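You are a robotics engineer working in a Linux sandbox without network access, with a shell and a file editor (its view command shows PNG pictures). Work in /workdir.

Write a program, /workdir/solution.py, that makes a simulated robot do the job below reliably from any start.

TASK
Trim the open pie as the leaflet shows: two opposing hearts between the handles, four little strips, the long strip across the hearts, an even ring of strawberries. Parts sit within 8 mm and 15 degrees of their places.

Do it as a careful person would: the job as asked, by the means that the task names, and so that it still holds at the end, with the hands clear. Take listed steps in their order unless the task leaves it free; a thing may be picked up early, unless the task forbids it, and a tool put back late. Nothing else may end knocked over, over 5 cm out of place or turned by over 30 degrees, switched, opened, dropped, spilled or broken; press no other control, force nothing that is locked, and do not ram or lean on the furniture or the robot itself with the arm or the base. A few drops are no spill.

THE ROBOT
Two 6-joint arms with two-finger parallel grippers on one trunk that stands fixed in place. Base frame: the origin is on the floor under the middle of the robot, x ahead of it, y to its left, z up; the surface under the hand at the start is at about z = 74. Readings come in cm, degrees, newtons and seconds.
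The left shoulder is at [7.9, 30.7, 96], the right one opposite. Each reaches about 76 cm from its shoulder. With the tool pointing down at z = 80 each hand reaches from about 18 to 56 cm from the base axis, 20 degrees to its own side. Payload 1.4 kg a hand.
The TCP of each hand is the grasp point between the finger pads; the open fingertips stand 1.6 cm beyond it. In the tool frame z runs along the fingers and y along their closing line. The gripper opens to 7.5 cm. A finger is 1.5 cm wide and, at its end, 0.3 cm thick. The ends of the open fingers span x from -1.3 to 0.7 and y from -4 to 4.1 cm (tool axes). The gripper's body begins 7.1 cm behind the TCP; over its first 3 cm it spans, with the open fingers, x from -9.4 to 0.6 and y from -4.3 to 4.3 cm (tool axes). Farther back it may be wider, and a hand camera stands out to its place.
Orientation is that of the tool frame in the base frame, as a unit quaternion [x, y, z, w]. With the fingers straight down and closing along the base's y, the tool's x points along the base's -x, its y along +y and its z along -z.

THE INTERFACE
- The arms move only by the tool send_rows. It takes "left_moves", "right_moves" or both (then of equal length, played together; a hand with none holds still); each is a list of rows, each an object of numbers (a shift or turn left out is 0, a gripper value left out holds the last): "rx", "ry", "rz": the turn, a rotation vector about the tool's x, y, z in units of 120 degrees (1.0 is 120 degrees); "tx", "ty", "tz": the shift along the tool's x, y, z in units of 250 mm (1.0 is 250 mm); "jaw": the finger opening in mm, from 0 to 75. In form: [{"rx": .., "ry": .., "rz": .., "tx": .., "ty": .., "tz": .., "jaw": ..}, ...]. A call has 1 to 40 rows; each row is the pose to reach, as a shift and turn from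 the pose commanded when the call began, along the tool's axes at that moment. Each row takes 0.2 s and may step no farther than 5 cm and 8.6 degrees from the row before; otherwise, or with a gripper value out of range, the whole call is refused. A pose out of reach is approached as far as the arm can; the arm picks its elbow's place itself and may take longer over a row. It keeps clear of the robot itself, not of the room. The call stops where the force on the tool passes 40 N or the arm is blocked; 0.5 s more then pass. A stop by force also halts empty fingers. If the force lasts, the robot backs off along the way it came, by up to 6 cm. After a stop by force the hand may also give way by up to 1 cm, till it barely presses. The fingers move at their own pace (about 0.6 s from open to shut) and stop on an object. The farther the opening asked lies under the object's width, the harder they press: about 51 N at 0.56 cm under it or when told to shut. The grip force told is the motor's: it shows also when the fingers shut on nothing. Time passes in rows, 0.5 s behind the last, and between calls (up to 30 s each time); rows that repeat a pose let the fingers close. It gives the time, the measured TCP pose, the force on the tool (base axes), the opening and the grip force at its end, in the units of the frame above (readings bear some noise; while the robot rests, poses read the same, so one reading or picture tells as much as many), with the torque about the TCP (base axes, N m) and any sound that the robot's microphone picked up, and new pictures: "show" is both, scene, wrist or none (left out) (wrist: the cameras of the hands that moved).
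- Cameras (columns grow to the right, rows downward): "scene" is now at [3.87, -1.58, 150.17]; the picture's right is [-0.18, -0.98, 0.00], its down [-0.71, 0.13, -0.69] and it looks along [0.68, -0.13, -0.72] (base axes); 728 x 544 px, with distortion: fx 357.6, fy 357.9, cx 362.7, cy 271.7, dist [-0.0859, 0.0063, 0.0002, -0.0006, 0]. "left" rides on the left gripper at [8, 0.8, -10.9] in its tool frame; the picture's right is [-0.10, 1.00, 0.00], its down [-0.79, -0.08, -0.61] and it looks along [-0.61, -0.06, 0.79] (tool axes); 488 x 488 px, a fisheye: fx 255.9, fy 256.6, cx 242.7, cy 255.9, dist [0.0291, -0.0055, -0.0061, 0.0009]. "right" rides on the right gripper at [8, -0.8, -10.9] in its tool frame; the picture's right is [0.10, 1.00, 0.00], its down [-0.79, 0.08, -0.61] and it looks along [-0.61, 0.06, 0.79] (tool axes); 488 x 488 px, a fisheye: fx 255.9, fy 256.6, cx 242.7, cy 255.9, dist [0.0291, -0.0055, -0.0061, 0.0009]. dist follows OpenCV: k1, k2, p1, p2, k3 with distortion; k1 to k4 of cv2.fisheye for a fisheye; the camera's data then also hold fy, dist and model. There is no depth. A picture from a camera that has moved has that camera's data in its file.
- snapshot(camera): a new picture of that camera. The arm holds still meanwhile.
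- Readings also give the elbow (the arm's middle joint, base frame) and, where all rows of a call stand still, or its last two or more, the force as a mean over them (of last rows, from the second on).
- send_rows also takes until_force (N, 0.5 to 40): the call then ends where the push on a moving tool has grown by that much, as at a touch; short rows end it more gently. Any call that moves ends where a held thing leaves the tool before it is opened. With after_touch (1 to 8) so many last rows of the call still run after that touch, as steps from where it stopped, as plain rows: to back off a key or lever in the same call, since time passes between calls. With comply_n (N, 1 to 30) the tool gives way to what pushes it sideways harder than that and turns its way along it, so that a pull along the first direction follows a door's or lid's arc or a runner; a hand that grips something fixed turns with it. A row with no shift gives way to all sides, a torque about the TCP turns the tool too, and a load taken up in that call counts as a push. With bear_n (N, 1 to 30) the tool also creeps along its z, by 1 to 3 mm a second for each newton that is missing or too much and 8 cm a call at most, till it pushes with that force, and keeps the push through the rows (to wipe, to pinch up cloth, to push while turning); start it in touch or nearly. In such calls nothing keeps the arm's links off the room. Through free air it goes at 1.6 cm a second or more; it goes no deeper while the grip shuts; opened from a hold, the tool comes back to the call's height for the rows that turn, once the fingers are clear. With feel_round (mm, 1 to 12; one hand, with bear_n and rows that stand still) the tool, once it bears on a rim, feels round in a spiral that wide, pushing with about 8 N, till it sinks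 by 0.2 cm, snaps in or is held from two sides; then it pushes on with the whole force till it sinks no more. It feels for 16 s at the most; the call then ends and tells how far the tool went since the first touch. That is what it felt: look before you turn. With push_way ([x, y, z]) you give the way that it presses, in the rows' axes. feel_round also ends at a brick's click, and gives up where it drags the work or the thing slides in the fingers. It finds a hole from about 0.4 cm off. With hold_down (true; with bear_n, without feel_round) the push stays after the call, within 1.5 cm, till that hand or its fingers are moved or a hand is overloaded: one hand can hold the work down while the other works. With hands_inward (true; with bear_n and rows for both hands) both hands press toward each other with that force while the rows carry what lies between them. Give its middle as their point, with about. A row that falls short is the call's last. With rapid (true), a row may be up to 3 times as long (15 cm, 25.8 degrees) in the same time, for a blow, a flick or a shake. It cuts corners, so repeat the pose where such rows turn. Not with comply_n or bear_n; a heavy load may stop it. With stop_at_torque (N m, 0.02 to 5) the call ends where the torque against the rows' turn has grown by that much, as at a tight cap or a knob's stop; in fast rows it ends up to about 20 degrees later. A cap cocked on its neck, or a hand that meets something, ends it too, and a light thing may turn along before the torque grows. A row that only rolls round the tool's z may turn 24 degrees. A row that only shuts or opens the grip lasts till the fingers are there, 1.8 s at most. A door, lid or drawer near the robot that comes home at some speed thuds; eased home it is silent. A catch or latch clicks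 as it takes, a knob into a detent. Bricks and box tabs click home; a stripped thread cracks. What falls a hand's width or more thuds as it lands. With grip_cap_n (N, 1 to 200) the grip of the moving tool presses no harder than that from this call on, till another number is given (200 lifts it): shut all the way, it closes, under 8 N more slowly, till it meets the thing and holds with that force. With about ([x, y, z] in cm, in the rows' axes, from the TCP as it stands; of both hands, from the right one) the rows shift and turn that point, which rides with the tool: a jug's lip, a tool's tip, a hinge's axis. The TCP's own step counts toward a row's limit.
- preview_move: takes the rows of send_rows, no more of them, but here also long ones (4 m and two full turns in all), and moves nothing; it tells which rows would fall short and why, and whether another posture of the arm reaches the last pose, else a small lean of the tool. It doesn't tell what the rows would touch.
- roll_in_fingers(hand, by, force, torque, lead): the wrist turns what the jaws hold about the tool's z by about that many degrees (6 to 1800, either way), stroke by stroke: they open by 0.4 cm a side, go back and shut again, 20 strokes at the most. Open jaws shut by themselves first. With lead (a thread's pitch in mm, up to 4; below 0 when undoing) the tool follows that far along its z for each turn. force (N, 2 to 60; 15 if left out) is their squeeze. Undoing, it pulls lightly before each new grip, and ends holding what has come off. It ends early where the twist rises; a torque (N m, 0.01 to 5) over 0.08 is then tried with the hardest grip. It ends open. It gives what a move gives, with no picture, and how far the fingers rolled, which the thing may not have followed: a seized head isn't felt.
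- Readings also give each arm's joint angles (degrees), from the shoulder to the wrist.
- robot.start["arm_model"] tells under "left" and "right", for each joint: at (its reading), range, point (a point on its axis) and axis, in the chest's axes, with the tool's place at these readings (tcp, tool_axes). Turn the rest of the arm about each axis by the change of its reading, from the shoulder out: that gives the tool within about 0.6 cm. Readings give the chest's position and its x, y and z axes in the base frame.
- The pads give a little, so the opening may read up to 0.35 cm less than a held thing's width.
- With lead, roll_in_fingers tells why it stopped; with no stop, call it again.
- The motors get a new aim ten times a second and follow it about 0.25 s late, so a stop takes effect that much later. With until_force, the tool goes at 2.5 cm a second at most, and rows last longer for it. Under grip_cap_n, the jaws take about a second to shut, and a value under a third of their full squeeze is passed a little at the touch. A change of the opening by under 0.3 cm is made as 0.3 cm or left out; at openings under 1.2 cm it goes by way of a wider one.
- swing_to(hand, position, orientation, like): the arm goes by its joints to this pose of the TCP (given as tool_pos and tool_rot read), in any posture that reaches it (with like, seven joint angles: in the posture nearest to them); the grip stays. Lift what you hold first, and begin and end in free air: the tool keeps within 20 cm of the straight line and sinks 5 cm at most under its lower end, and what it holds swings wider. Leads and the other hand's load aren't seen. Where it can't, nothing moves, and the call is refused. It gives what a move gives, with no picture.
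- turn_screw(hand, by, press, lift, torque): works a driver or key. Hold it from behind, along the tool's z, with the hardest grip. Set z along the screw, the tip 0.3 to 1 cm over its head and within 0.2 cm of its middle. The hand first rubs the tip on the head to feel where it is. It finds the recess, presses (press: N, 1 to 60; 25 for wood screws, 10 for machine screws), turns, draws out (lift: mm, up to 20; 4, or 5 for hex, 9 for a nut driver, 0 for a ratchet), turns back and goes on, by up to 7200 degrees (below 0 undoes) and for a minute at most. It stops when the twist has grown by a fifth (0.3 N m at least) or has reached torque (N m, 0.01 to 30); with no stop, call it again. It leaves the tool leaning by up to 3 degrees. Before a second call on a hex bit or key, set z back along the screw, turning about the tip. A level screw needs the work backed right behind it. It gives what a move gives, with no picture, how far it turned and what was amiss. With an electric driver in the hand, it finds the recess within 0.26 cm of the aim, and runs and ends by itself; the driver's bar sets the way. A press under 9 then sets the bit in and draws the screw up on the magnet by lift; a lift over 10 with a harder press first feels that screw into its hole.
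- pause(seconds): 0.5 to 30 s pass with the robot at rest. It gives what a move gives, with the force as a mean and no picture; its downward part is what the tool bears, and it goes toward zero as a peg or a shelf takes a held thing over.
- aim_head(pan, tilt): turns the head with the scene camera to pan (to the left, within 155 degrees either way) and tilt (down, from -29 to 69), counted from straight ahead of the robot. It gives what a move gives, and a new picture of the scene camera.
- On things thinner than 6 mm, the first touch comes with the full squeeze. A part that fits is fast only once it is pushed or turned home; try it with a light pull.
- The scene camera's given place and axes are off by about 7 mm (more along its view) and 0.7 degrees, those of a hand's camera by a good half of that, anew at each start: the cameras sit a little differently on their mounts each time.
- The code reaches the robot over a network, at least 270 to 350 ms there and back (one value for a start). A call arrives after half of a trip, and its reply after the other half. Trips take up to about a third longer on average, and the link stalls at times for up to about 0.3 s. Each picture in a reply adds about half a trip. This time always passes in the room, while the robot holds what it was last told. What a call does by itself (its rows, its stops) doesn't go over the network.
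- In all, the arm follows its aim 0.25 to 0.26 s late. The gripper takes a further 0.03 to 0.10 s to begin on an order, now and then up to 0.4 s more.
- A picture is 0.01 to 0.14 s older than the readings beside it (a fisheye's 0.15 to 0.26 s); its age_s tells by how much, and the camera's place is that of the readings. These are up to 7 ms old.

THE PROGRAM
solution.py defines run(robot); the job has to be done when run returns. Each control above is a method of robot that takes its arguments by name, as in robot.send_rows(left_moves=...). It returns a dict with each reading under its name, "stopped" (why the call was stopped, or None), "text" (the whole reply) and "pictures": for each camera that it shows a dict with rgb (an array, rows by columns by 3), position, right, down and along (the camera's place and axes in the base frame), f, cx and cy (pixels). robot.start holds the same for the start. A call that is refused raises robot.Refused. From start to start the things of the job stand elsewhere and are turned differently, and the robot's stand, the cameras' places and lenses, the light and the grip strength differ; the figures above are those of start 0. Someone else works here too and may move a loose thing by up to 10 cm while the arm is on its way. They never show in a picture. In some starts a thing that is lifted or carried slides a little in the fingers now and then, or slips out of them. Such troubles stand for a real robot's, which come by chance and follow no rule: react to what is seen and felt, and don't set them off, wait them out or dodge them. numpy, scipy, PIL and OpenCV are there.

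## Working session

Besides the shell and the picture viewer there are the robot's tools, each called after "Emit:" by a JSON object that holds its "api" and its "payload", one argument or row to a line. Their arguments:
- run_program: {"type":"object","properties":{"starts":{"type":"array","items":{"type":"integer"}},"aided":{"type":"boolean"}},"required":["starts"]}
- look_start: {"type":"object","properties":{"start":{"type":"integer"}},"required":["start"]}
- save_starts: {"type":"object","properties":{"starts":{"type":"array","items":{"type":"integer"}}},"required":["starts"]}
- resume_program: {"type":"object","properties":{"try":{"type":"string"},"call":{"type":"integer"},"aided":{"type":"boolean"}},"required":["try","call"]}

Start 0 reads:
t: 0.0
left_tool_pos: [29.54, 41.07, 97.34]
left_tool_rot: [-0.003, 1.0, 0.008, -0.002]
left_ft_force: [1.1, 0.0, 0.0]
left_wrist_torque: [0.02, 0.03, -0.01]
left_gripper_width: 7.51
left_grip_force: 0.0
left_joint angles: [-21.2, 6.0, 0.0, 99.8, 74.1, 91.0, -20.9]
left_elbow: [10.5, 31.71, 122.32]
right_tool_pos: [21.88, -50.94, 97.3]
right_tool_rot: [0.002, 1.0, -0.008, -0.003]
right_ft_force: [0.7, -0.5, 0.0]
right_wrist_torque: [-0.01, 0.06, 0.0]
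right_gripper_width: 7.51
right_grip_force: 0.1
right_joint angles: [-45.4, 3.9, 0.0, 102.2, 73.5, 90.8, -45.2]
right_elbow: [8.7, -32.73, 122.29]
chest position: [-0.01, 0.01, 95.99]
chest axes: [[1.0, -0.0004, 0.0], [0.0004, 1.0, 0.0], [0.0, 0.0, 1.0]]
head pan, tilt: [-10.5, 46.0]
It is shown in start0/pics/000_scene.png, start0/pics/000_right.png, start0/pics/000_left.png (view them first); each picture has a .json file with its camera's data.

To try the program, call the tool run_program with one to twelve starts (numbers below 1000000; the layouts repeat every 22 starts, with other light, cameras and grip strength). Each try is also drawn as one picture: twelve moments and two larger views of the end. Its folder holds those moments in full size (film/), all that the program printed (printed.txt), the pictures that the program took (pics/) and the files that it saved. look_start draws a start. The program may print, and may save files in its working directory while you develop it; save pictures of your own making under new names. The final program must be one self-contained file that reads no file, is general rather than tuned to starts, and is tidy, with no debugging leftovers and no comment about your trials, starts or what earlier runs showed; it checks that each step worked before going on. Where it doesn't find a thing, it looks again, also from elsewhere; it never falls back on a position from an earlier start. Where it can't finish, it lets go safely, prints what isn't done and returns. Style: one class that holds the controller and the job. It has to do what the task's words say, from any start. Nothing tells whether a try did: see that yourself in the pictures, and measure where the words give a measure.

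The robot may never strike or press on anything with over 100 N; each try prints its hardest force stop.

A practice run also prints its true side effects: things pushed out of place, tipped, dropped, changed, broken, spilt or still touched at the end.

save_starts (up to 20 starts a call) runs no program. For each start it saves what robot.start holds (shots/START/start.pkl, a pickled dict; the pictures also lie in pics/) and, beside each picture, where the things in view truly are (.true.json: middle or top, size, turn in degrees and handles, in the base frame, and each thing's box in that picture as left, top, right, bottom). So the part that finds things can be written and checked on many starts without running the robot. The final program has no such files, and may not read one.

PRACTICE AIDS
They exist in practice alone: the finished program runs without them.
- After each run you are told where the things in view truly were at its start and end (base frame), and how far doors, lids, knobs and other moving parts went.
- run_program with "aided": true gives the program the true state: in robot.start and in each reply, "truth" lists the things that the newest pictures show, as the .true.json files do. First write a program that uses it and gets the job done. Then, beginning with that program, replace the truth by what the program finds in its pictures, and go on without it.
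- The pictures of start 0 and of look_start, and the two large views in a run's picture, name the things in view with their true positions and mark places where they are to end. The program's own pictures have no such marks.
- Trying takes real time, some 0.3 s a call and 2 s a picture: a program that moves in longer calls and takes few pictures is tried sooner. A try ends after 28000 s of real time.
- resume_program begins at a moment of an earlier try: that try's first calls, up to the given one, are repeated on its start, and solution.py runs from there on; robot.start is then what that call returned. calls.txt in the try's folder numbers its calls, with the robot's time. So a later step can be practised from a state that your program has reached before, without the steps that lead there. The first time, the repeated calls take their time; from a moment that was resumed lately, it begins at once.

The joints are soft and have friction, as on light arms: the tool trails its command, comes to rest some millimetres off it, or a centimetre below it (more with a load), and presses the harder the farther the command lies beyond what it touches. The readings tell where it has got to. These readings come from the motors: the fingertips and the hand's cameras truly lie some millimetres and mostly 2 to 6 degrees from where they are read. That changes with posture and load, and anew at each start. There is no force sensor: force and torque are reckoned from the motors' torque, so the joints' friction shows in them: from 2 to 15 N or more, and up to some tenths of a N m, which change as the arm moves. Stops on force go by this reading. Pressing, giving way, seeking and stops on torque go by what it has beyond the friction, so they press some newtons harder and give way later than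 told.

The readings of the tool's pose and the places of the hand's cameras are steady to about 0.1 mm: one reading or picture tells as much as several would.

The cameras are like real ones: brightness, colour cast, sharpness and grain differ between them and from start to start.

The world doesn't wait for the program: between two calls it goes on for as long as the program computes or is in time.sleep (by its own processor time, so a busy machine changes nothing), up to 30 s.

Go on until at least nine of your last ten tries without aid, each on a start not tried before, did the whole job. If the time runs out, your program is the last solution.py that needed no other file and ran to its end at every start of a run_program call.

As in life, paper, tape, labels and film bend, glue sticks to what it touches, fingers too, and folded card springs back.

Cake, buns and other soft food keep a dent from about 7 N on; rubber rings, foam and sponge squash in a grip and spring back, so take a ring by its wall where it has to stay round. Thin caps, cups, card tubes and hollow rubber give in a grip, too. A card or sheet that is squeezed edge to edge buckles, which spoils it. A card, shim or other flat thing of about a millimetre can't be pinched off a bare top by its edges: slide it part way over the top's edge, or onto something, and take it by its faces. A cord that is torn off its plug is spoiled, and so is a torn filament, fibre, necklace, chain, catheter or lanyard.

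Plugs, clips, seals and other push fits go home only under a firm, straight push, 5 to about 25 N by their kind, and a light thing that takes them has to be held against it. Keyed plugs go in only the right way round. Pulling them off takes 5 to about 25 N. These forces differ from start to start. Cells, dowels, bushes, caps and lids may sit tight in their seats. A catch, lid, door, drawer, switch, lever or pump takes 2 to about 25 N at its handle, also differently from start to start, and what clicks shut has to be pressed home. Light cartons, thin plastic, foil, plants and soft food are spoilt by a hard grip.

```bash
cd /workdir; ls -laR . | head -50; cat start0/pics/*.json; nproc; free -g; python3 -c "import cv2, numpy, scipy; print(cv2.__version__, numpy.__version__, scipy.__version__)"; pip list 2>/dev/null
```

```text
.:
total 16
drwxr-xr-x  4 agent agent 4096 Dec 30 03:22 .
drwxr-xr-x 22 root  root  4096 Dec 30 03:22 ..
drwxr-xr-x  2 agent agent 4096 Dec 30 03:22 pics
drwxr-xr-x  3 agent agent 4096 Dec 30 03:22 start0

./pics:
total 8
drwxr-xr-x 2 agent agent 4096 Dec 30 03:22 .
drwxr-xr-x 4 agent agent 4096 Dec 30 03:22 ..

./start0:
total 12
drwxr-xr-x 3 agent agent 4096 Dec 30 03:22 .
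drwxr-xr-x 4 agent agent 4096 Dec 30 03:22 ..
drwxr-xr-x 2 agent agent 4096 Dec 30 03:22 pics

./start0/pics:
total 1140
drwxr-xr-x 2 agent agent   4096 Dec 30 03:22 .
drwxr-xr-x 3 agent agent   4096 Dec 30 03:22 ..
-rw-r--r-- 1 agent agent    274 Jan  1  1970 000_left.json
-rw-r--r-- 1 agent agent 324691 Jan  1  1970 000_left.png
-rw-r--r-- 1 agent agent    275 Jan  1  1970 000_right.json
-rw-r--r-- 1 agent agent 298825 Jan  1  1970 000_right.png
-rw-r--r-- 1 agent agent    275 Jan  1  1970 000_scene.json
-rw-r--r-- 1 agent agent 516138 Jan  1  1970 000_scene.png
{"position": [21.57, 41.55, 108.28], "right": [0.0933, 0.9955, 0.0151], "down": [0.7901, -0.0833, 0.6073], "along": [0.6058, -0.0447, -0.7944], "f": 255.9, "cx": 242.7, "cy": 255.9, "fy": 256.6, "dist": [0.0291, -0.0055, -0.0061, 0.0009], "model": "fisheye", "age_s": 0.197}{"position": [13.89, -51.51, 108.27], "right": [-0.0924, 0.9956, -0.0147], "down": [0.7913, 0.0825, 0.6059], "along": [0.6045, 0.0443, -0.7953], "f": 255.9, "cx": 242.7, "cy": 255.9, "fy": 256.6, "dist": [0.0291, -0.0055, -0.0061, 0.0009], "model": "fisheye", "age_s": 0.209}{"position": [3.87, -1.58, 150.17], "right": [-0.1828, -0.9831, 0.0], "down": [-0.7077, 0.1316, -0.6941], "along": [0.6824, -0.1269, -0.7198], "f": 357.6, "cx": 362.7, "cy": 271.7, "fy": 357.9, "dist": [-0.0859, 0.0063, 0.0002, -0.0006, 0], "model": "radial", "age_s": 0.042}2
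               total        used        free      shared  buff/cache   available
Mem:               3           0           3           0           0           3
Swap:              0           0           0
4.12.0 2.3.5 1.16.1
```

View /workdir/start0/pics/000_scene.png

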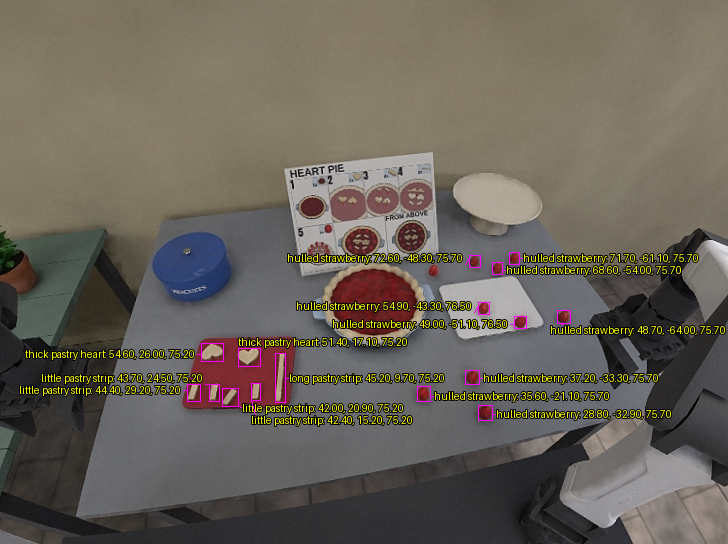

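View /workdir/start0/pics/000_right.png

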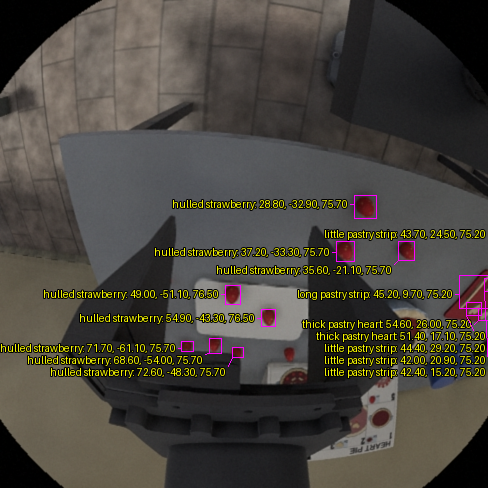

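View /workdir/start0/pics/000_left.png

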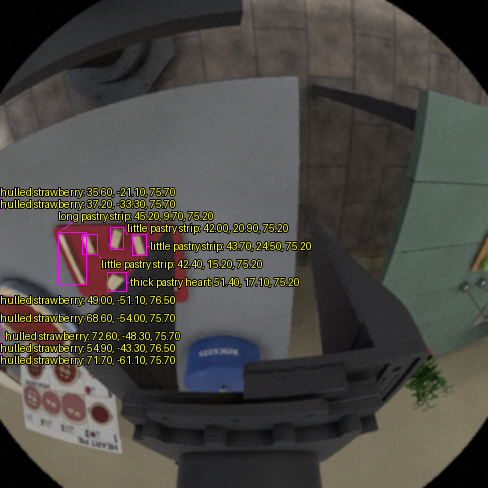

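Emit:
{"api": "save_starts", "payload": {
  "starts": [0,1,2,3,4,5,6,7,8,9,10,11,12,13,14,15,16,17,18,19]
}}

```text
shots/0: start.pkl, pics/000_scene.true.json, pics/000_right.true.json, pics/000_left.true.json
shots/1: start.pkl, pics/000_scene.true.json, pics/000_right.true.json, pics/000_left.true.json
shots/2: start.pkl, pics/000_scene.true.json, pics/000_right.true.json, pics/000_left.true.json
shots/3: start.pkl, pics/000_scene.true.json, pics/000_right.true.json, pics/000_left.true.json
shots/4: start.pkl, pics/000_scene.true.json, pics/000_right.true.json, pics/000_left.true.json
shots/5: start.pkl, pics/000_scene.true.json, pics/000_right.true.json, pics/000_left.true.json
shots/6: start.pkl, pics/000_scene.true.json, pics/000_right.true.json, pics/000_left.true.json
shots/7: start.pkl, pics/000_scene.true.json, pics/000_right.true.json, pics/000_left.true.json
shots/8: start.pkl, pics/000_scene.true.json, pics/000_right.true.json, pics/000_left.true.json
shots/9: start.pkl, pics/000_scene.true.json, pics/000_right.true.json, pics/000_left.true.json
shots/10: start.pkl, pics/000_scene.true.json, pics/000_right.true.json, pics/000_left.true.json
shots/11: start.pkl, pics/000_scene.true.json, pics/000_right.true.json, pics/000_left.true.json
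shots/12: start.pkl, pics/000_scene.true.json, pics/000_right.true.json, pics/000_left.true.json
shots/13: start.pkl, pics/000_scene.true.json, pics/000_right.true.json, pics/000_left.true.json
shots/14: start.pkl, pics/000_scene.true.json, pics/000_right.true.json, pics/000_left.true.json
shots/15: start.pkl, pics/000_scene.true.json, pics/000_right.true.json, pics/000_left.true.json
shots/16: start.pkl, pics/000_scene.true.json, pics/000_right.true.json, pics/000_left.true.json
shots/17: start.pkl, pics/000_scene.true.json, pics/000_right.true.json, pics/000_left.true.json
shots/18: start.pkl, pics/000_scene.true.json, pics/000_right.true.json, pics/000_left.true.json
shots/19: start.pkl, pics/000_scene.true.json, pics/000_right.true.json, pics/000_left.true.json
```

```bash
cd /workdir; ls -R shots/0; cat shots/0/pics/000_scene.true.json; echo; python3 -c "
import pickle
d=pickle.load(open('shots/0/start.pkl','rb'))
for k,v in d.items():
    if k=='pictures':
        for c,p in v.items(): print(c,{a:(b if a!='rgb' else b.shape) for a,b in p.items()})
    else: print(k,':',v)
"
```

```text
shots/0:
pics
start.pkl

shots/0/pics:
000_left.json
000_left.png
000_left.true.json
000_right.json
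000_right.png
000_right.true.json
000_scene.json
000_scene.png
000_scene.true.json
{"time_s": 0.0, "things": [{"name": "thick pastry heart", "centre": [54.6, 26.0, 75.2], "size": [5.0, 4.2, 0.8], "yaw": 99.0, "tilt": 0, "foot_top_z": [74.8, 75.6], "box": [201, 343, 223, 361]}, {"name": "thick pastry heart", "centre": [51.4, 17.1, 75.2], "size": [5.0, 4.2, 0.8], "yaw": -90.0, "tilt": 0, "foot_top_z": [74.8, 75.6], "box": [238, 348, 260, 366]}, {"name": "little pastry strip", "centre": [44.4, 29.2, 75.2], "size": [3.6, 1.4, 0.8], "yaw": -12.0, "tilt": 0, "foot_top_z": [74.8, 75.6], "box": [187, 384, 200, 401]}, {"name": "little pastry strip", "centre": [43.7, 24.5, 75.2], "size": [3.6, 1.4, 0.8], "yaw": -4.0, "tilt": 0, "foot_top_z": [74.8, 75.6], "box": [209, 384, 219, 401]}, {"name": "little pastry strip", "centre": [42.0, 20.9, 75.2], "size": [3.6, 1.4, 0.8], "yaw": -34.0, "tilt": 0, "foot_top_z": [74.8, 75.6], "box": [222, 388, 238, 406]}, {"name": "little pastry strip", "centre": [42.4, 15.2, 75.2], "size": [3.6, 1.4, 0.8], "yaw": -4.0, "tilt": 0, "foot_top_z": [74.8, 75.6], "box": [251, 383, 260, 400]}, {"name": "long pastry strip", "centre": [45.2, 9.7, 75.2], "size": [11.6, 1.1, 0.8], "yaw": -6.0, "tilt": 0, "foot_top_z": [74.8, 75.6], "box": [275, 353, 285, 402]}, {"name": "hulled strawberry", "centre": [68.6, -54.0, 75.7], "size": [2.8, 2.8, 3.4], "yaw": 51.0, "tilt": 0, "foot_top_z": [74.0, 77.4], "box": [492, 262, 502, 274]}, {"name": "hulled strawberry", "centre": [37.2, -33.3, 75.7], "size": [2.8, 2.8, 3.4], "yaw": -60.0, "tilt": 0, "foot_top_z": [74.0, 77.4], "box": [465, 370, 479, 384]}, {"name": "hulled strawberry", "centre": [72.6, -48.3, 75.7], "size": [2.8, 2.8, 3.4], "yaw": 127.0, "tilt": 0, "foot_top_z": [74.0, 77.4], "box": [469, 255, 480, 267]}, {"name":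 "hulled strawberry", "centre": [49.0, -51.1, 76.5], "size": [2.8, 2.8, 3.4], "yaw": 86.0, "tilt": 0, "foot_top_z": [74.8, 78.2], "box": [514, 316, 526, 328]}, {"name": "hulled strawberry", "centre": [28.8, -32.9, 75.7], "size": [2.8, 2.8, 3.4], "yaw": -19.0, "tilt": 0, "foot_top_z": [74.0, 77.4], "box": [478, 405, 492, 420]}, {"name": "hulled strawberry", "centre": [48.7, -64.0, 75.7], "size": [2.8, 2.8, 3.4], "yaw": 172.0, "tilt": 0, "foot_top_z": [74.0, 77.4], "box": [557, 310, 570, 323]}, {"name": "hulled strawberry", "centre": [54.9, -43.3, 76.5], "size": [2.8, 2.8, 3.4], "yaw": 178.0, "tilt": 0, "foot_top_z": [74.8, 78.2], "box": [478, 302, 489, 314]}, {"name": "hulled strawberry", "centre": [71.7, -61.1, 75.7], "size": [2.8, 2.8, 3.4], "yaw": 73.0, "tilt": 0, "foot_top_z": [74.0, 77.4], "box": [509, 252, 519, 264]}, {"name": "hulled strawberry", "centre": [35.6, -21.1, 75.7], "size": [2.8, 2.8, 3.4], "yaw": -87.0, "tilt": 0, "foot_top_z": [74.0, 77.4], "box": [417, 386, 430, 401]}]}
stopped : None
text : t: 0.0
left_tool_pos: [29.54, 41.07, 97.34]
left_tool_rot: [-0.003, 1.0, 0.008, -0.002]
left_ft_force: [1.1, 0.0, 0.0]
left_wrist_torque: [0.02, 0.03, -0.01]
left_gripper_width: 7.51
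left_grip_force: 0.0
left_joint angles: [-21.2, 6.0, 0.0, 99.8, 74.1, 91.0, -20.9]
left_elbow: [10.5, 31.71, 122.32]
right_tool_pos: [21.88, -50.94, 97.3]
right_tool_rot: [0.002, 1.0, -0.008, -0.003]
right_ft_force: [0.7, -0.5, 0.0]
right_wrist_torque: [-0.01, 0.06, 0.0]
right_gripper_width: 7.51
right_grip_force: 0.1
right_joint angles: [-45.4, 3.9, 0.0, 102.2, 73.5, 90.8, -45.2]
right_elbow: [8.7, -32.73, 122.29]
chest position: [-0.01, 0.01, 95.99]
chest axes: [[1.0, -0.0004, 0.0], [0.0004, 1.0, 0.0], [0.0, 0.0, 1.0]]
head pan, tilt: [-10.5, 46.0]
t : 0.0
left_tool_pos : [29.54, 41.07, 97.34]
left_tool_rot : [-0.003, 1.0, 0.008, -0.002]
left_ft_force : [1.1, 0.0, 0.0]
left_wrist_torque : [0.02, 0.03, -0.01]
left_gripper_width : 7.51
left_grip_force : 0.0
left_joint angles : [-21.2, 6.0, 0.0, 99.8, 74.1, 91.0, -20.9]
left_elbow : [10.5, 31.71, 122.32]
right_tool_pos : [21.88, -50.94, 97.3]
right_tool_rot : [0.002, 1.0, -0.008, -0.003]
right_ft_force : [0.7, -0.5, 0.0]
right_wrist_torque : [-0.01, 0.06, 0.0]
right_gripper_width : 7.51
right_grip_force : 0.1
right_joint angles : [-45.4, 3.9, 0.0, 102.2, 73.5, 90.8, -45.2]
right_elbow : [8.7, -32.73, 122.29]
chest position : [-0.01, 0.01, 95.99]
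chest axes : [[1.0, -0.0004, 0.0], [0.0004, 1.0, 0.0], [0.0, 0.0, 1.0]]
head pan, tilt : [-10.5, 46.0]
scene {'position': array([  3.87,  -1.58, 150.17]), 'right': array([-0.1828, -0.9831,  0.    ]), 'down': array([-0.7077,  0.1316, -0.6941]), 'along': array([ 0.6824, -0.1269, -0.7198]), 'f': 357.6, 'cx': 362.7, 'cy': 271.7, 'fy': 357.9, 'dist': array([-0.0859,  0.0063,  0.0002, -0.0006,  0.    ]), 'model': 'radial', 'age_s': 0.042, 'rgb': (544, 728, 3)}
right {'position': array([ 13.89, -51.51, 108.27]), 'right': array([-0.0924,  0.9956, -0.0147]), 'down': array([0.7913, 0.0825, 0.6059]), 'along': array([ 0.6045,  0.0443, -0.7953]), 'f': 255.9, 'cx': 242.7, 'cy': 255.9, 'fy': 256.6, 'dist': array([ 0.0291, -0.0055, -0.0061,  0.0009]), 'model': 'fisheye', 'age_s': 0.209, 'rgb': (488, 488, 3)}
left {'position': array([ 21.57,  41.55, 108.28]), 'right': array([0.0933, 0.9955, 0.0151]), 'down': array([ 0.7901, -0.0833,  0.6073]), 'along': array([ 0.6058, -0.0447, -0.7944]), 'f': 255.9, 'cx': 242.7, 'cy': 255.9, 'fy': 256.6, 'dist': array([ 0.0291, -0.0055, -0.0061,  0.0009]), 'model': 'fisheye', 'age_s': 0.197, 'rgb': (488, 488, 3)}
arm_model : {'left': {'at': [-21.16, 6.03, 0.0, 99.75, 74.1, 90.95, -20.88], 'range': [[-148.0, 173.0], [-88.0, 118.0], [0.0, 0.0], [2.0, 175.0], [-88.0, 88.0], [2.0, 178.0], [-118.0, 118.0]], 'point': [[6.0, 30.0, -4.09], [7.87, 30.72, 0.0], [7.87, 30.72, 0.0], [10.45, 31.72, 26.25], [33.96, 40.82, 25.36], [37.66, 42.26, 17.97], [33.96, 40.89, 14.43]], 'axis': [[0.0, 0.0, -1.0], [-0.361, 0.9326, 0.0], [0.0, 0.0, 0.0], [-0.361, 0.9326, 0.0], [-0.361, 0.9326, 0.0], [0.9326, 0.361, 0.0021], [0.0041, -0.0163, 0.9999]], 'slides': [False, False, False, False, False, False, False], 'tcp': [29.51, 41.08, 1.35], 'tool_axes': [[-1.0, -0.0049, 0.004], [-0.0048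, 0.9999, 0.0163], [-0.0041, 0.0163, -0.9999]]}, 'right': {'at': [-45.4, 3.92, 0.0, 102.16, 73.54, 90.84, -45.16], 'range': [[-148.0, 173.0], [-88.0, 118.0], [0.0, 0.0], [2.0, 175.0], [-88.0, 88.0], [2.0, 178.0], [-118.0, 118.0]], 'point': [[6.0, -30.0, -4.09], [7.41, -31.42, 0.0], [7.41, -31.42, 0.0], [8.67, -32.71, 26.34], [26.37, -50.65, 25.32], [29.17, -53.5, 17.95], [26.38, -50.74, 14.39]], 'axis': [[0.0, 0.0, 1.0], [0.7121, 0.7021, 0.0], [0.0, 0.0, 0.0], [0.7121, 0.7021, 0.0], [0.7121, 0.7021, 0.0], [-0.7021, 0.7121, -0.0067], [-0.0057, -0.015, -0.9999]], 'slides': [False, False, False, False, False, False, False], 'tcp': [21.9, -50.92, 1.32], 'tool_axes': [[-1.0, 0.0043, 0.0057], [0.0042, 0.9999, -0.015], [-0.0057, -0.015, -0.9999]]}}
```

Emit:
{"api": "look_start", "payload": {
  "start": 1
}}

```text
t: 0.0
left_tool_pos: [28.33, 43.34, 101.04]
left_tool_rot: [-0.003, 1.0, 0.006, -0.001]
left_ft_force: [0.0, -1.1, 0.7]
left_wrist_torque: [0.02, -0.01, 0.02]
left_gripper_width: 7.49
left_grip_force: 0.0
left_joint angles: [-26.2, 5.9, 0.0, 91.5, 82.4, 90.7, -25.9]
left_elbow: [10.18, 32.09, 122.3]
right_tool_pos: [24.01, -49.14, 97.29]
right_tool_rot: [0.003, 1.0, -0.003, -0.001]
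right_ft_force: [-0.3, -0.9, -0.2]
right_wrist_torque: [0.0, 0.01, 0.02]
right_gripper_width: 7.49
right_grip_force: 0.0
right_joint angles: [-40.3, 4.8, 0.0, 101.2, 73.8, 90.3, -40.1]
right_elbow: [9.2, -32.71, 122.31]
chest position: [-0.01, -0.0, 96.0]
chest axes: [[1.0, -0.0004, 0.0], [0.0004, 1.0, 0.0], [0.0, 0.0, 1.0]]
head pan, tilt: [-19.7, 59.5]
pictures: runs/002_start1/pics/000_scene.png, runs/002_start1/pics/000_right.png, runs/002_start1/pics/000_left.png
```

View /workdir/runs/002_start1/pics/000_scene.png

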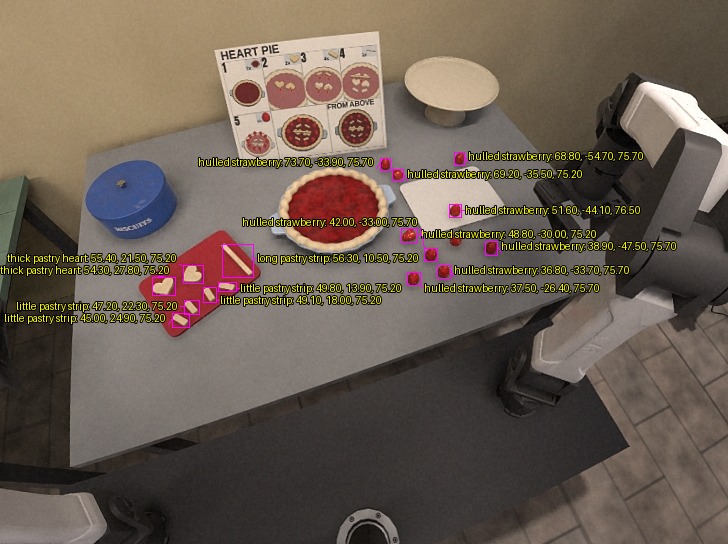

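```bash
cd /workdir; mkdir -p tmp; python3 -c "
import pickle, numpy as np, cv2
ims=[]
for s in range(20):
    d=pickle.load(open(f'shots/{s}/start.pkl','rb'))
    im=d['pictures']['scene']['rgb'][:,:,::-1].copy()
    cv2.putText(im,str(s),(10,30),0,1,(0,255,255),2)
    ims.append(im)
for k in range(0,20,4):
    cv2.imwrite(f'tmp/m{k//4}.png',np.vstack([np.hstack(ims[k:k+2]),np.hstack(ims[k+2:k+4])]))
im=ims[0][140:350,270:460]
cv2.imwrite('tmp/z0.png',cv2.resize(im,None,fx=5,fy=5,interpolation=cv2.INTER_CUBIC))
"
```

```text
(no output)
```

View /workdir/tmp/z0.png

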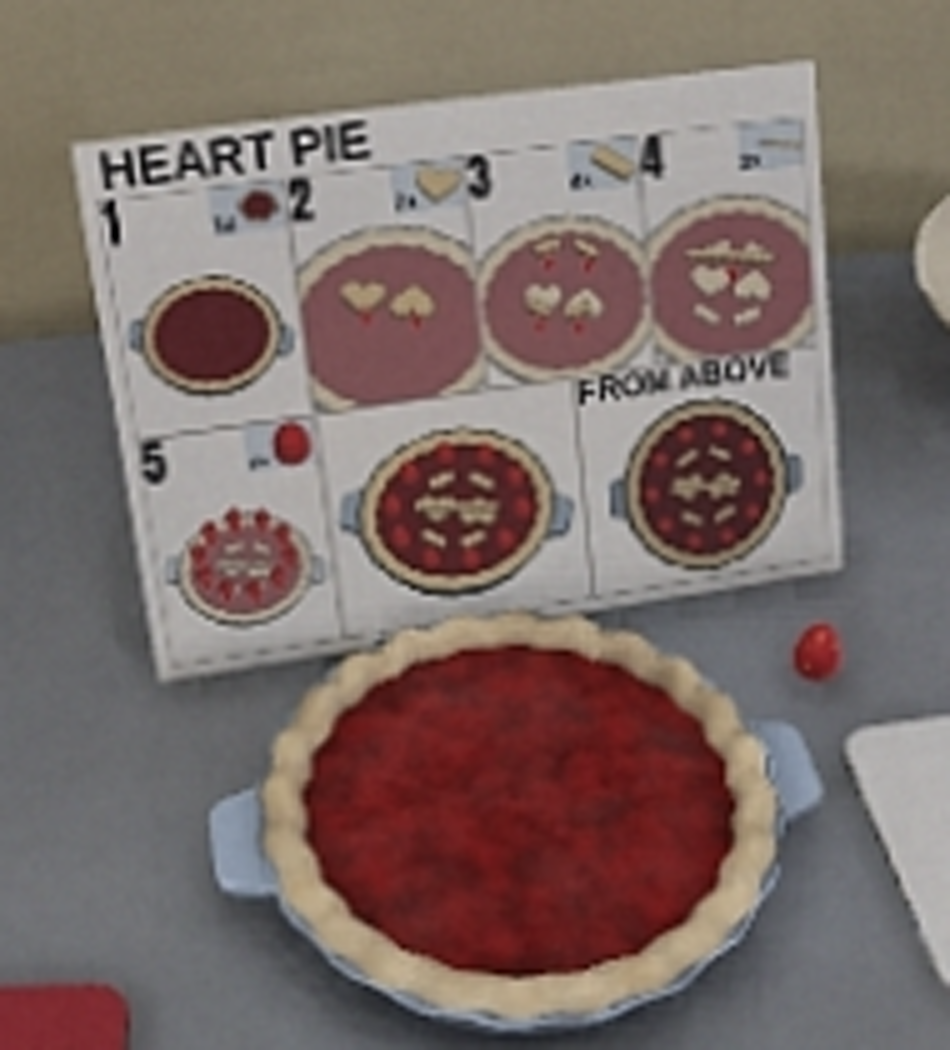

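View /workdir/tmp/m0.png

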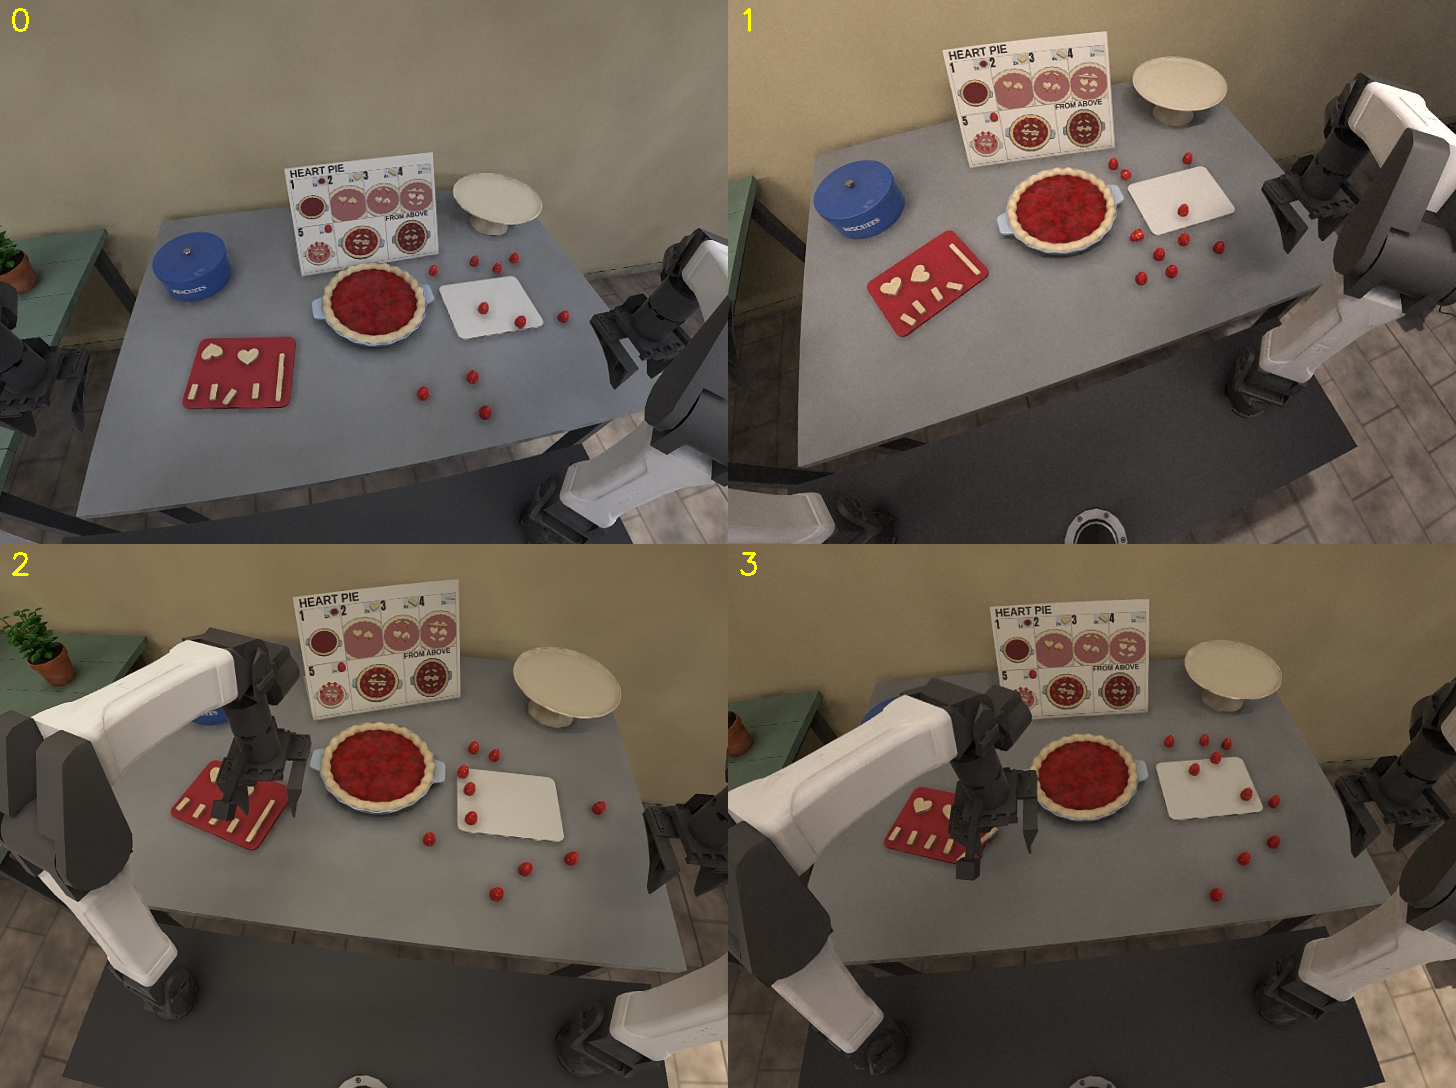

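View /workdir/tmp/m1.png

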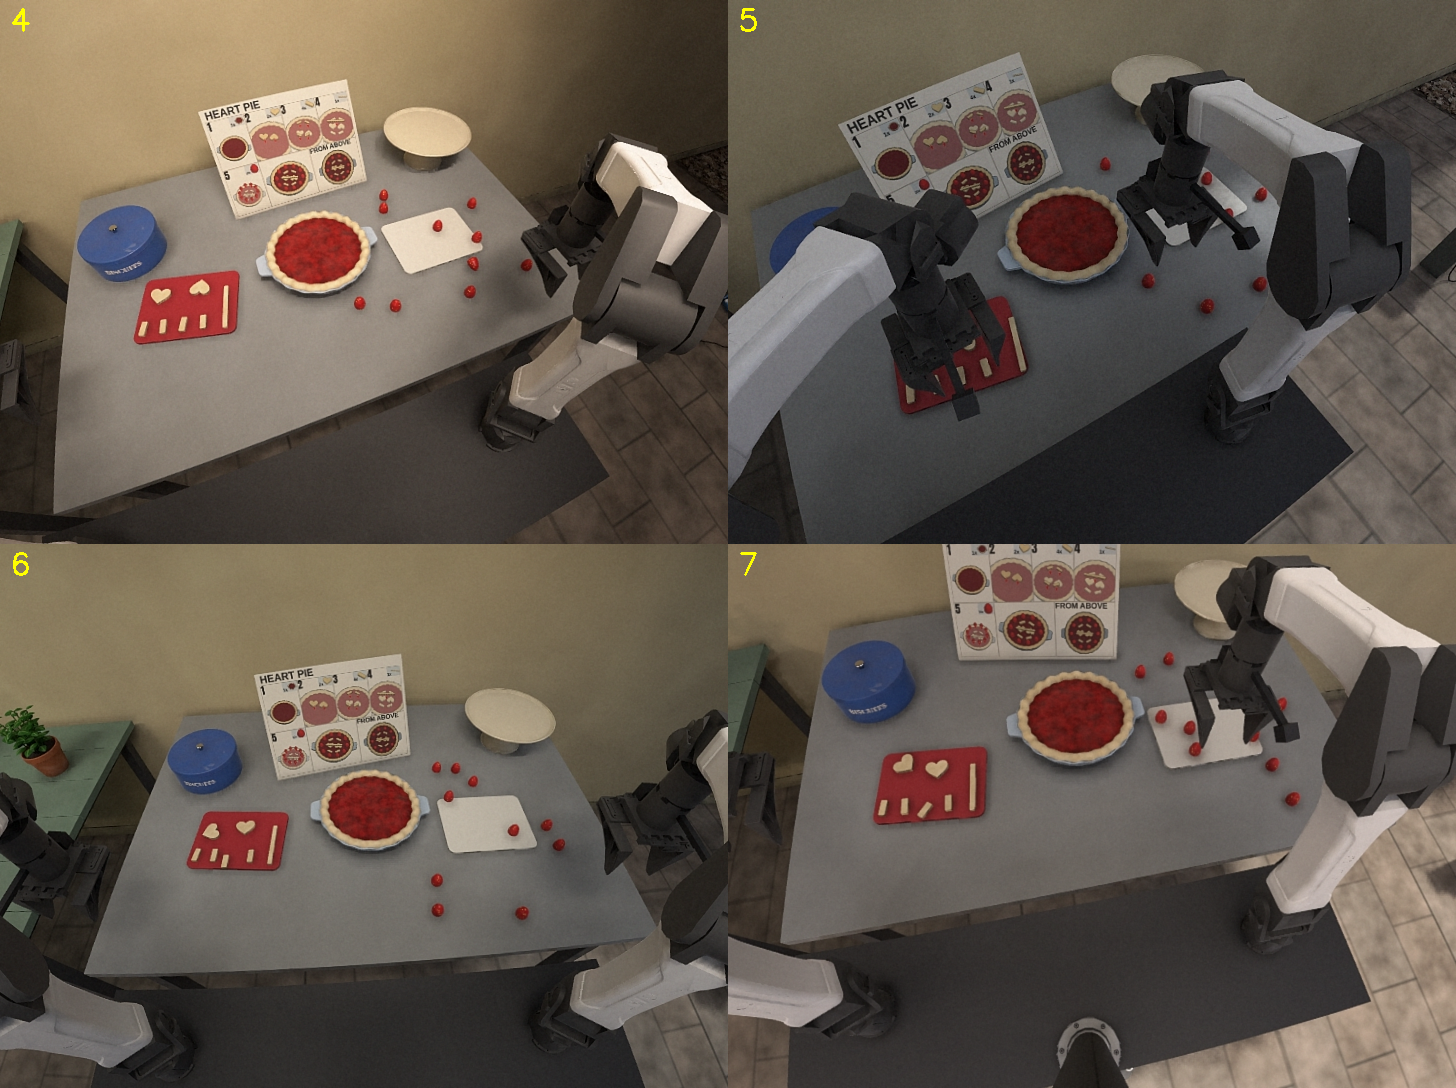

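View /workdir/tmp/m2.png

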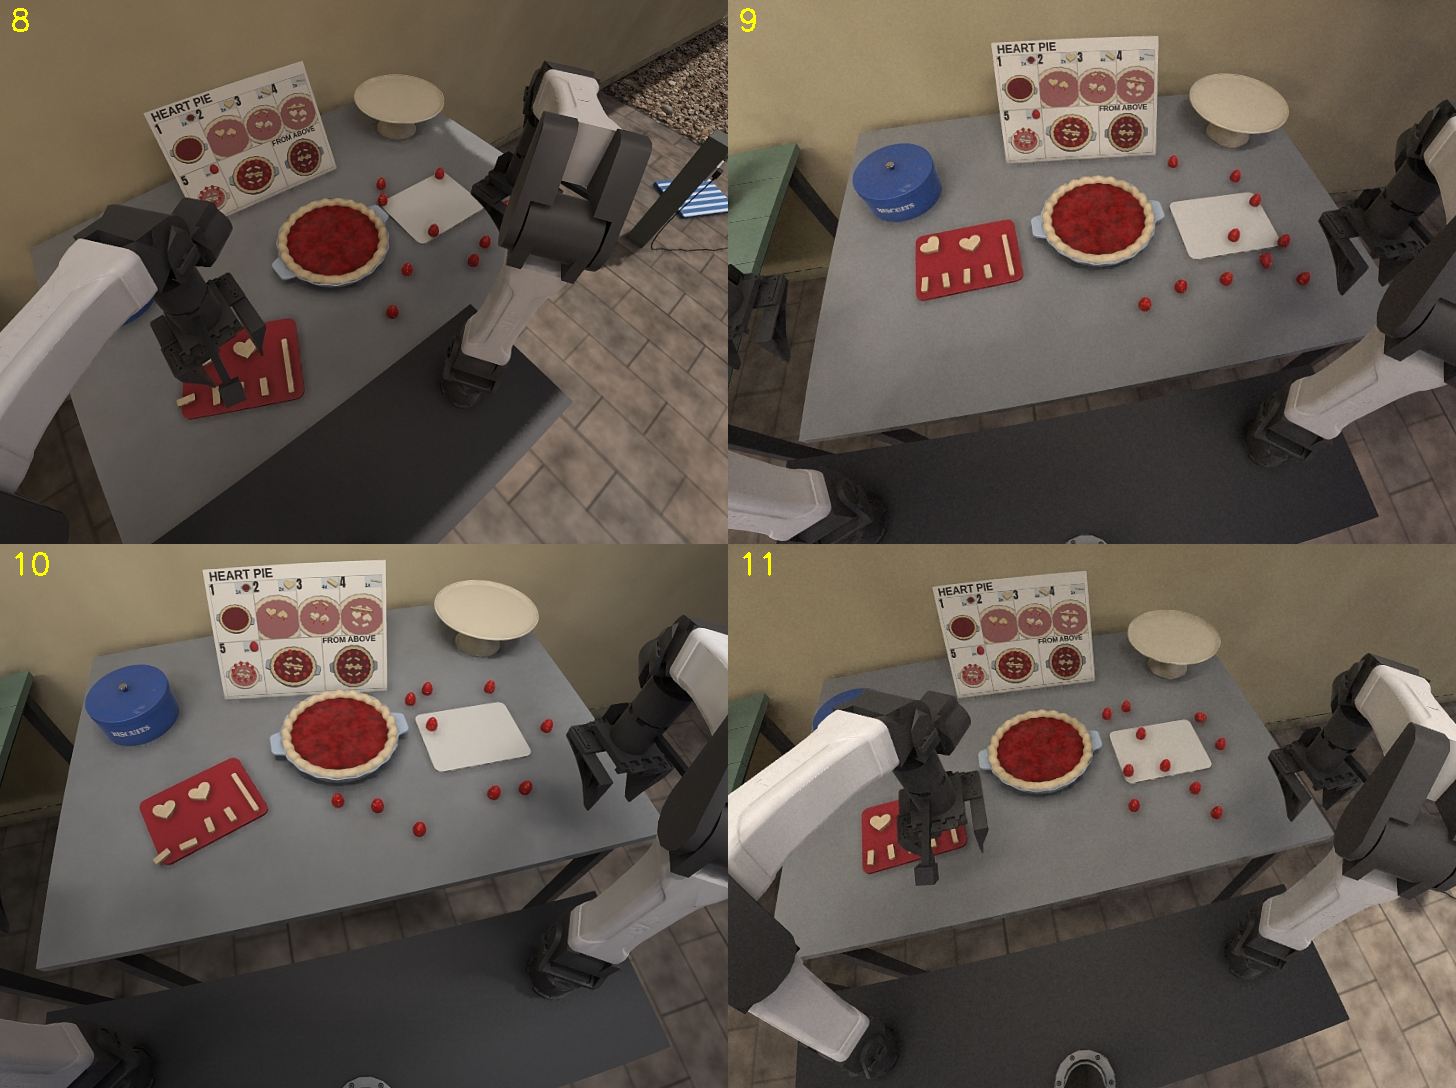

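View /workdir/tmp/m3.png

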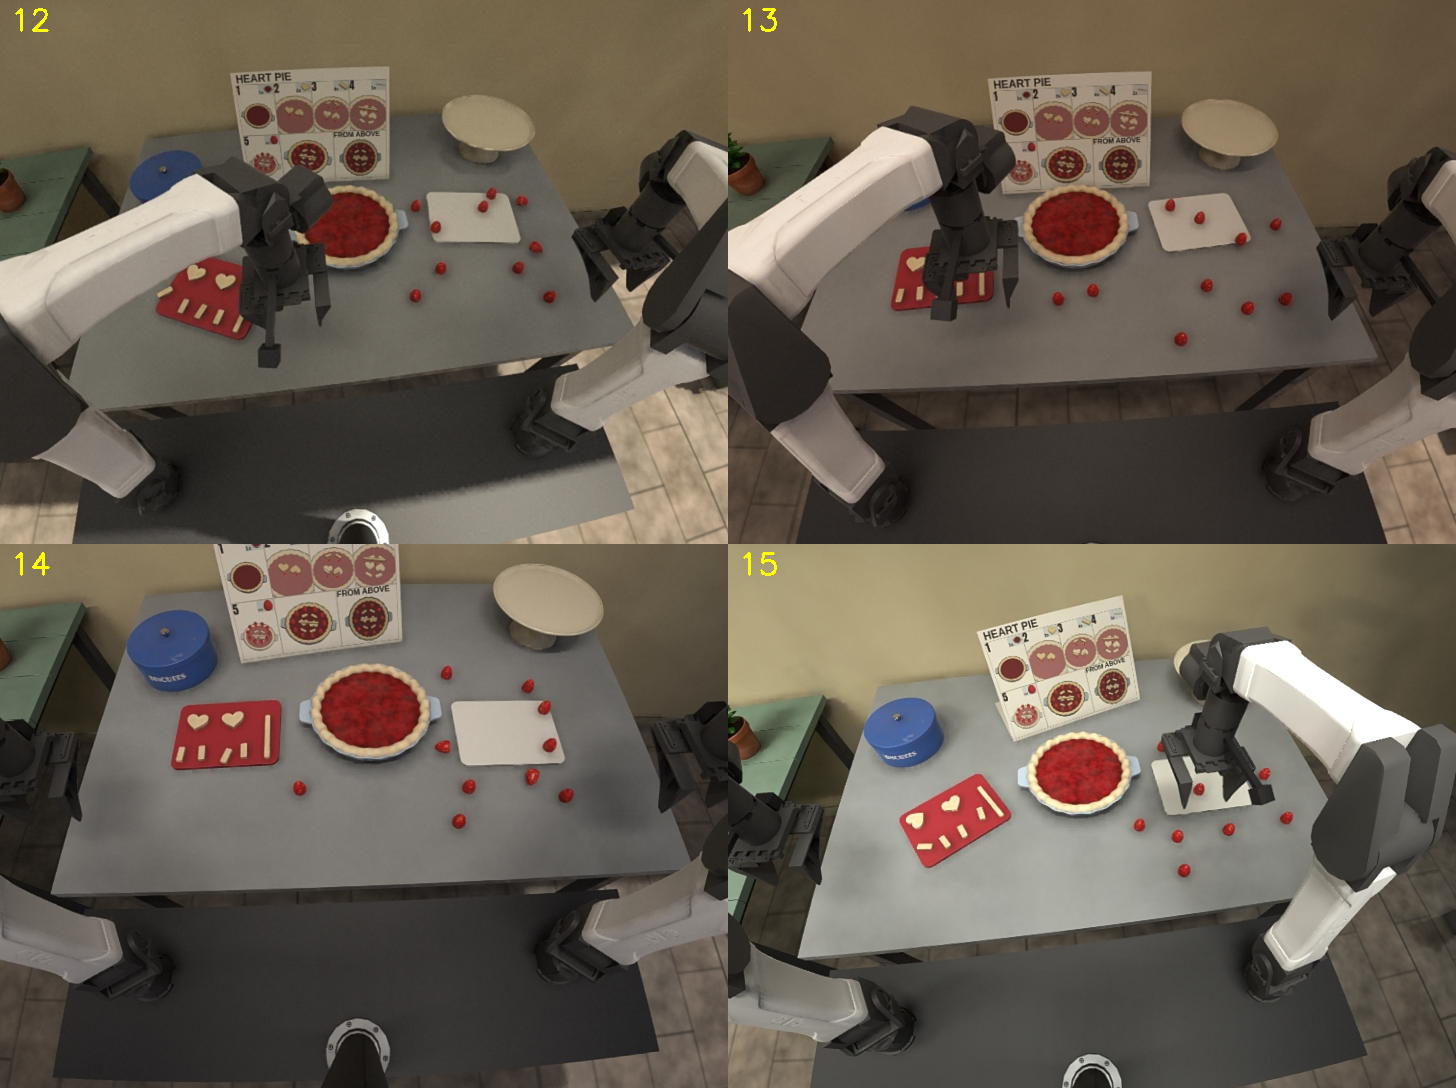

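View /workdir/tmp/m4.png

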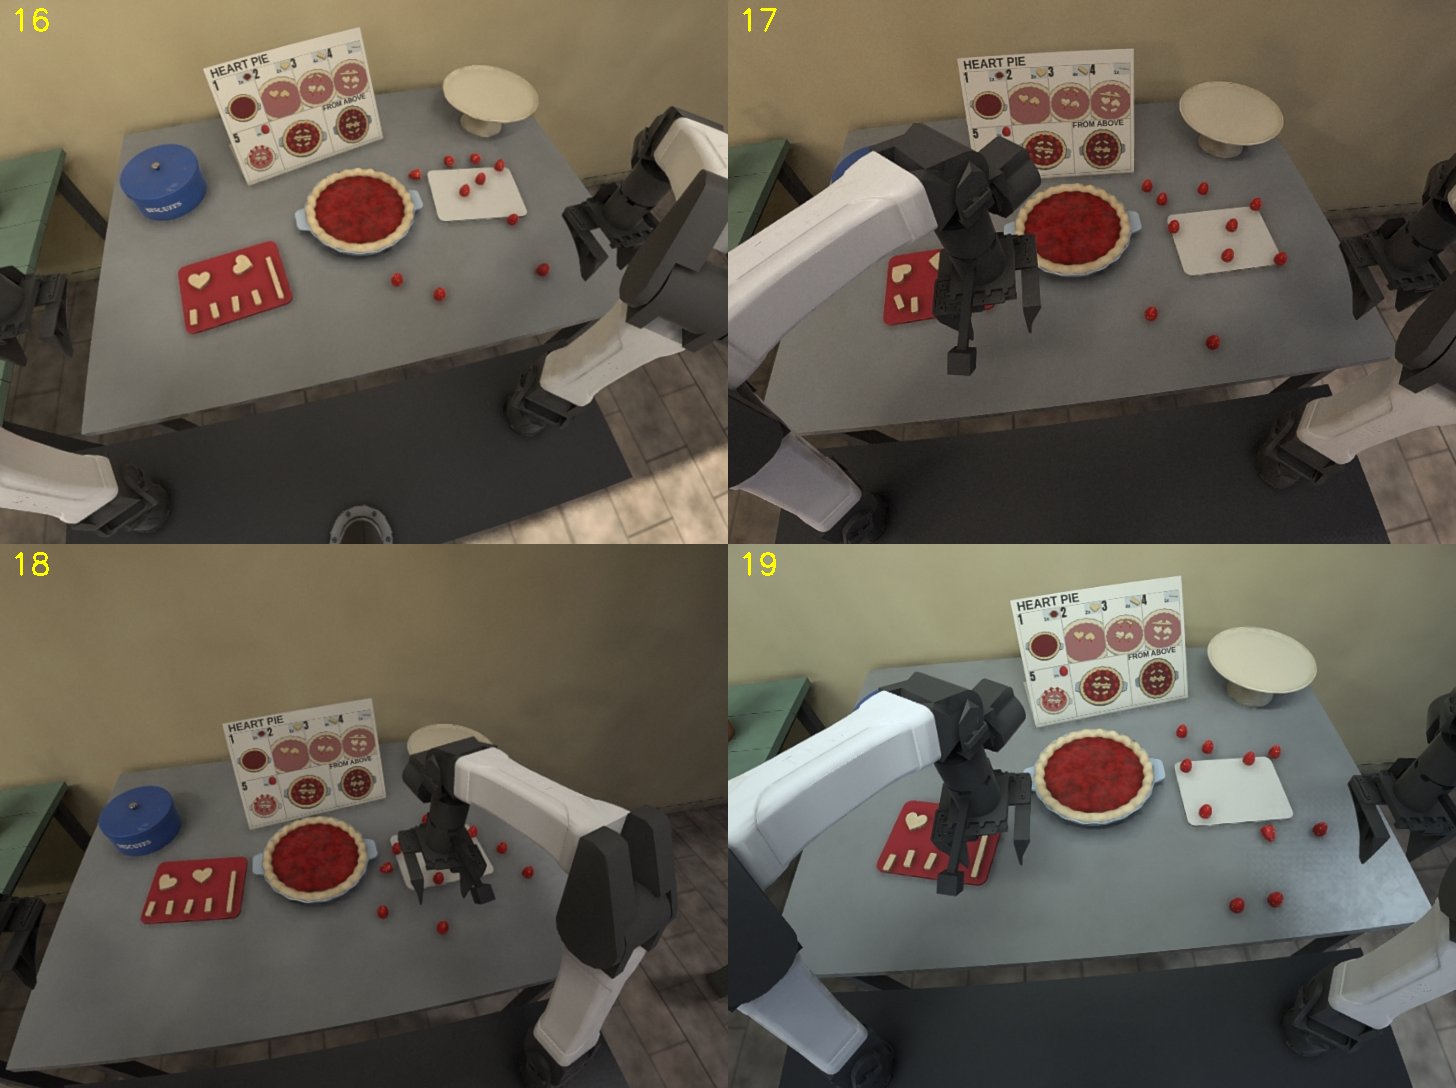

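Emit:
{"api": "save_starts", "payload": {
  "starts": [20,21,22,23,24,25,26,27,28,29,30,31,32,33,34,35,36,37,38,39]
}}

```text
shots/20: start.pkl, pics/000_scene.true.json, pics/000_right.true.json, pics/000_left.true.json
shots/21: start.pkl, pics/000_scene.true.json, pics/000_right.true.json, pics/000_left.true.json
shots/22: start.pkl, pics/000_scene.true.json, pics/000_right.true.json, pics/000_left.true.json
shots/23: start.pkl, pics/000_scene.true.json, pics/000_right.true.json, pics/000_left.true.json
shots/24: start.pkl, pics/000_scene.true.json, pics/000_right.true.json, pics/000_left.true.json
shots/25: start.pkl, pics/000_scene.true.json, pics/000_right.true.json, pics/000_left.true.json
shots/26: start.pkl, pics/000_scene.true.json, pics/000_right.true.json, pics/000_left.true.json
shots/27: start.pkl, pics/000_scene.true.json, pics/000_right.true.json, pics/000_left.true.json
shots/28: start.pkl, pics/000_scene.true.json, pics/000_right.true.json, pics/000_left.true.json
shots/29: start.pkl, pics/000_scene.true.json, pics/000_right.true.json, pics/000_left.true.json
shots/30: start.pkl, pics/000_scene.true.json, pics/000_right.true.json, pics/000_left.true.json
shots/31: start.pkl, pics/000_scene.true.json, pics/000_right.true.json, pics/000_left.true.json
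shots/32: start.pkl, pics/000_scene.true.json, pics/000_right.true.json, pics/000_left.true.json
shots/33: start.pkl, pics/000_scene.true.json, pics/000_right.true.json, pics/000_left.true.json
shots/34: start.pkl, pics/000_scene.true.json, pics/000_right.true.json, pics/000_left.true.json
shots/35: start.pkl, pics/000_scene.true.json, pics/000_right.true.json, pics/000_left.true.json
shots/36: start.pkl, pics/000_scene.true.json, pics/000_right.true.json, pics/000_left.true.json
shots/37: start.pkl, pics/000_scene.true.json, pics/000_right.true.json, pics/000_left.true.json
shots/38: start.pkl, pics/000_scene.true.json, pics/000_right.true.json, pics/000_left.true.json
shots/39: start.pkl, pics/000_scene.true.json, pics/000_right.true.json, pics/000_left.true.json
```

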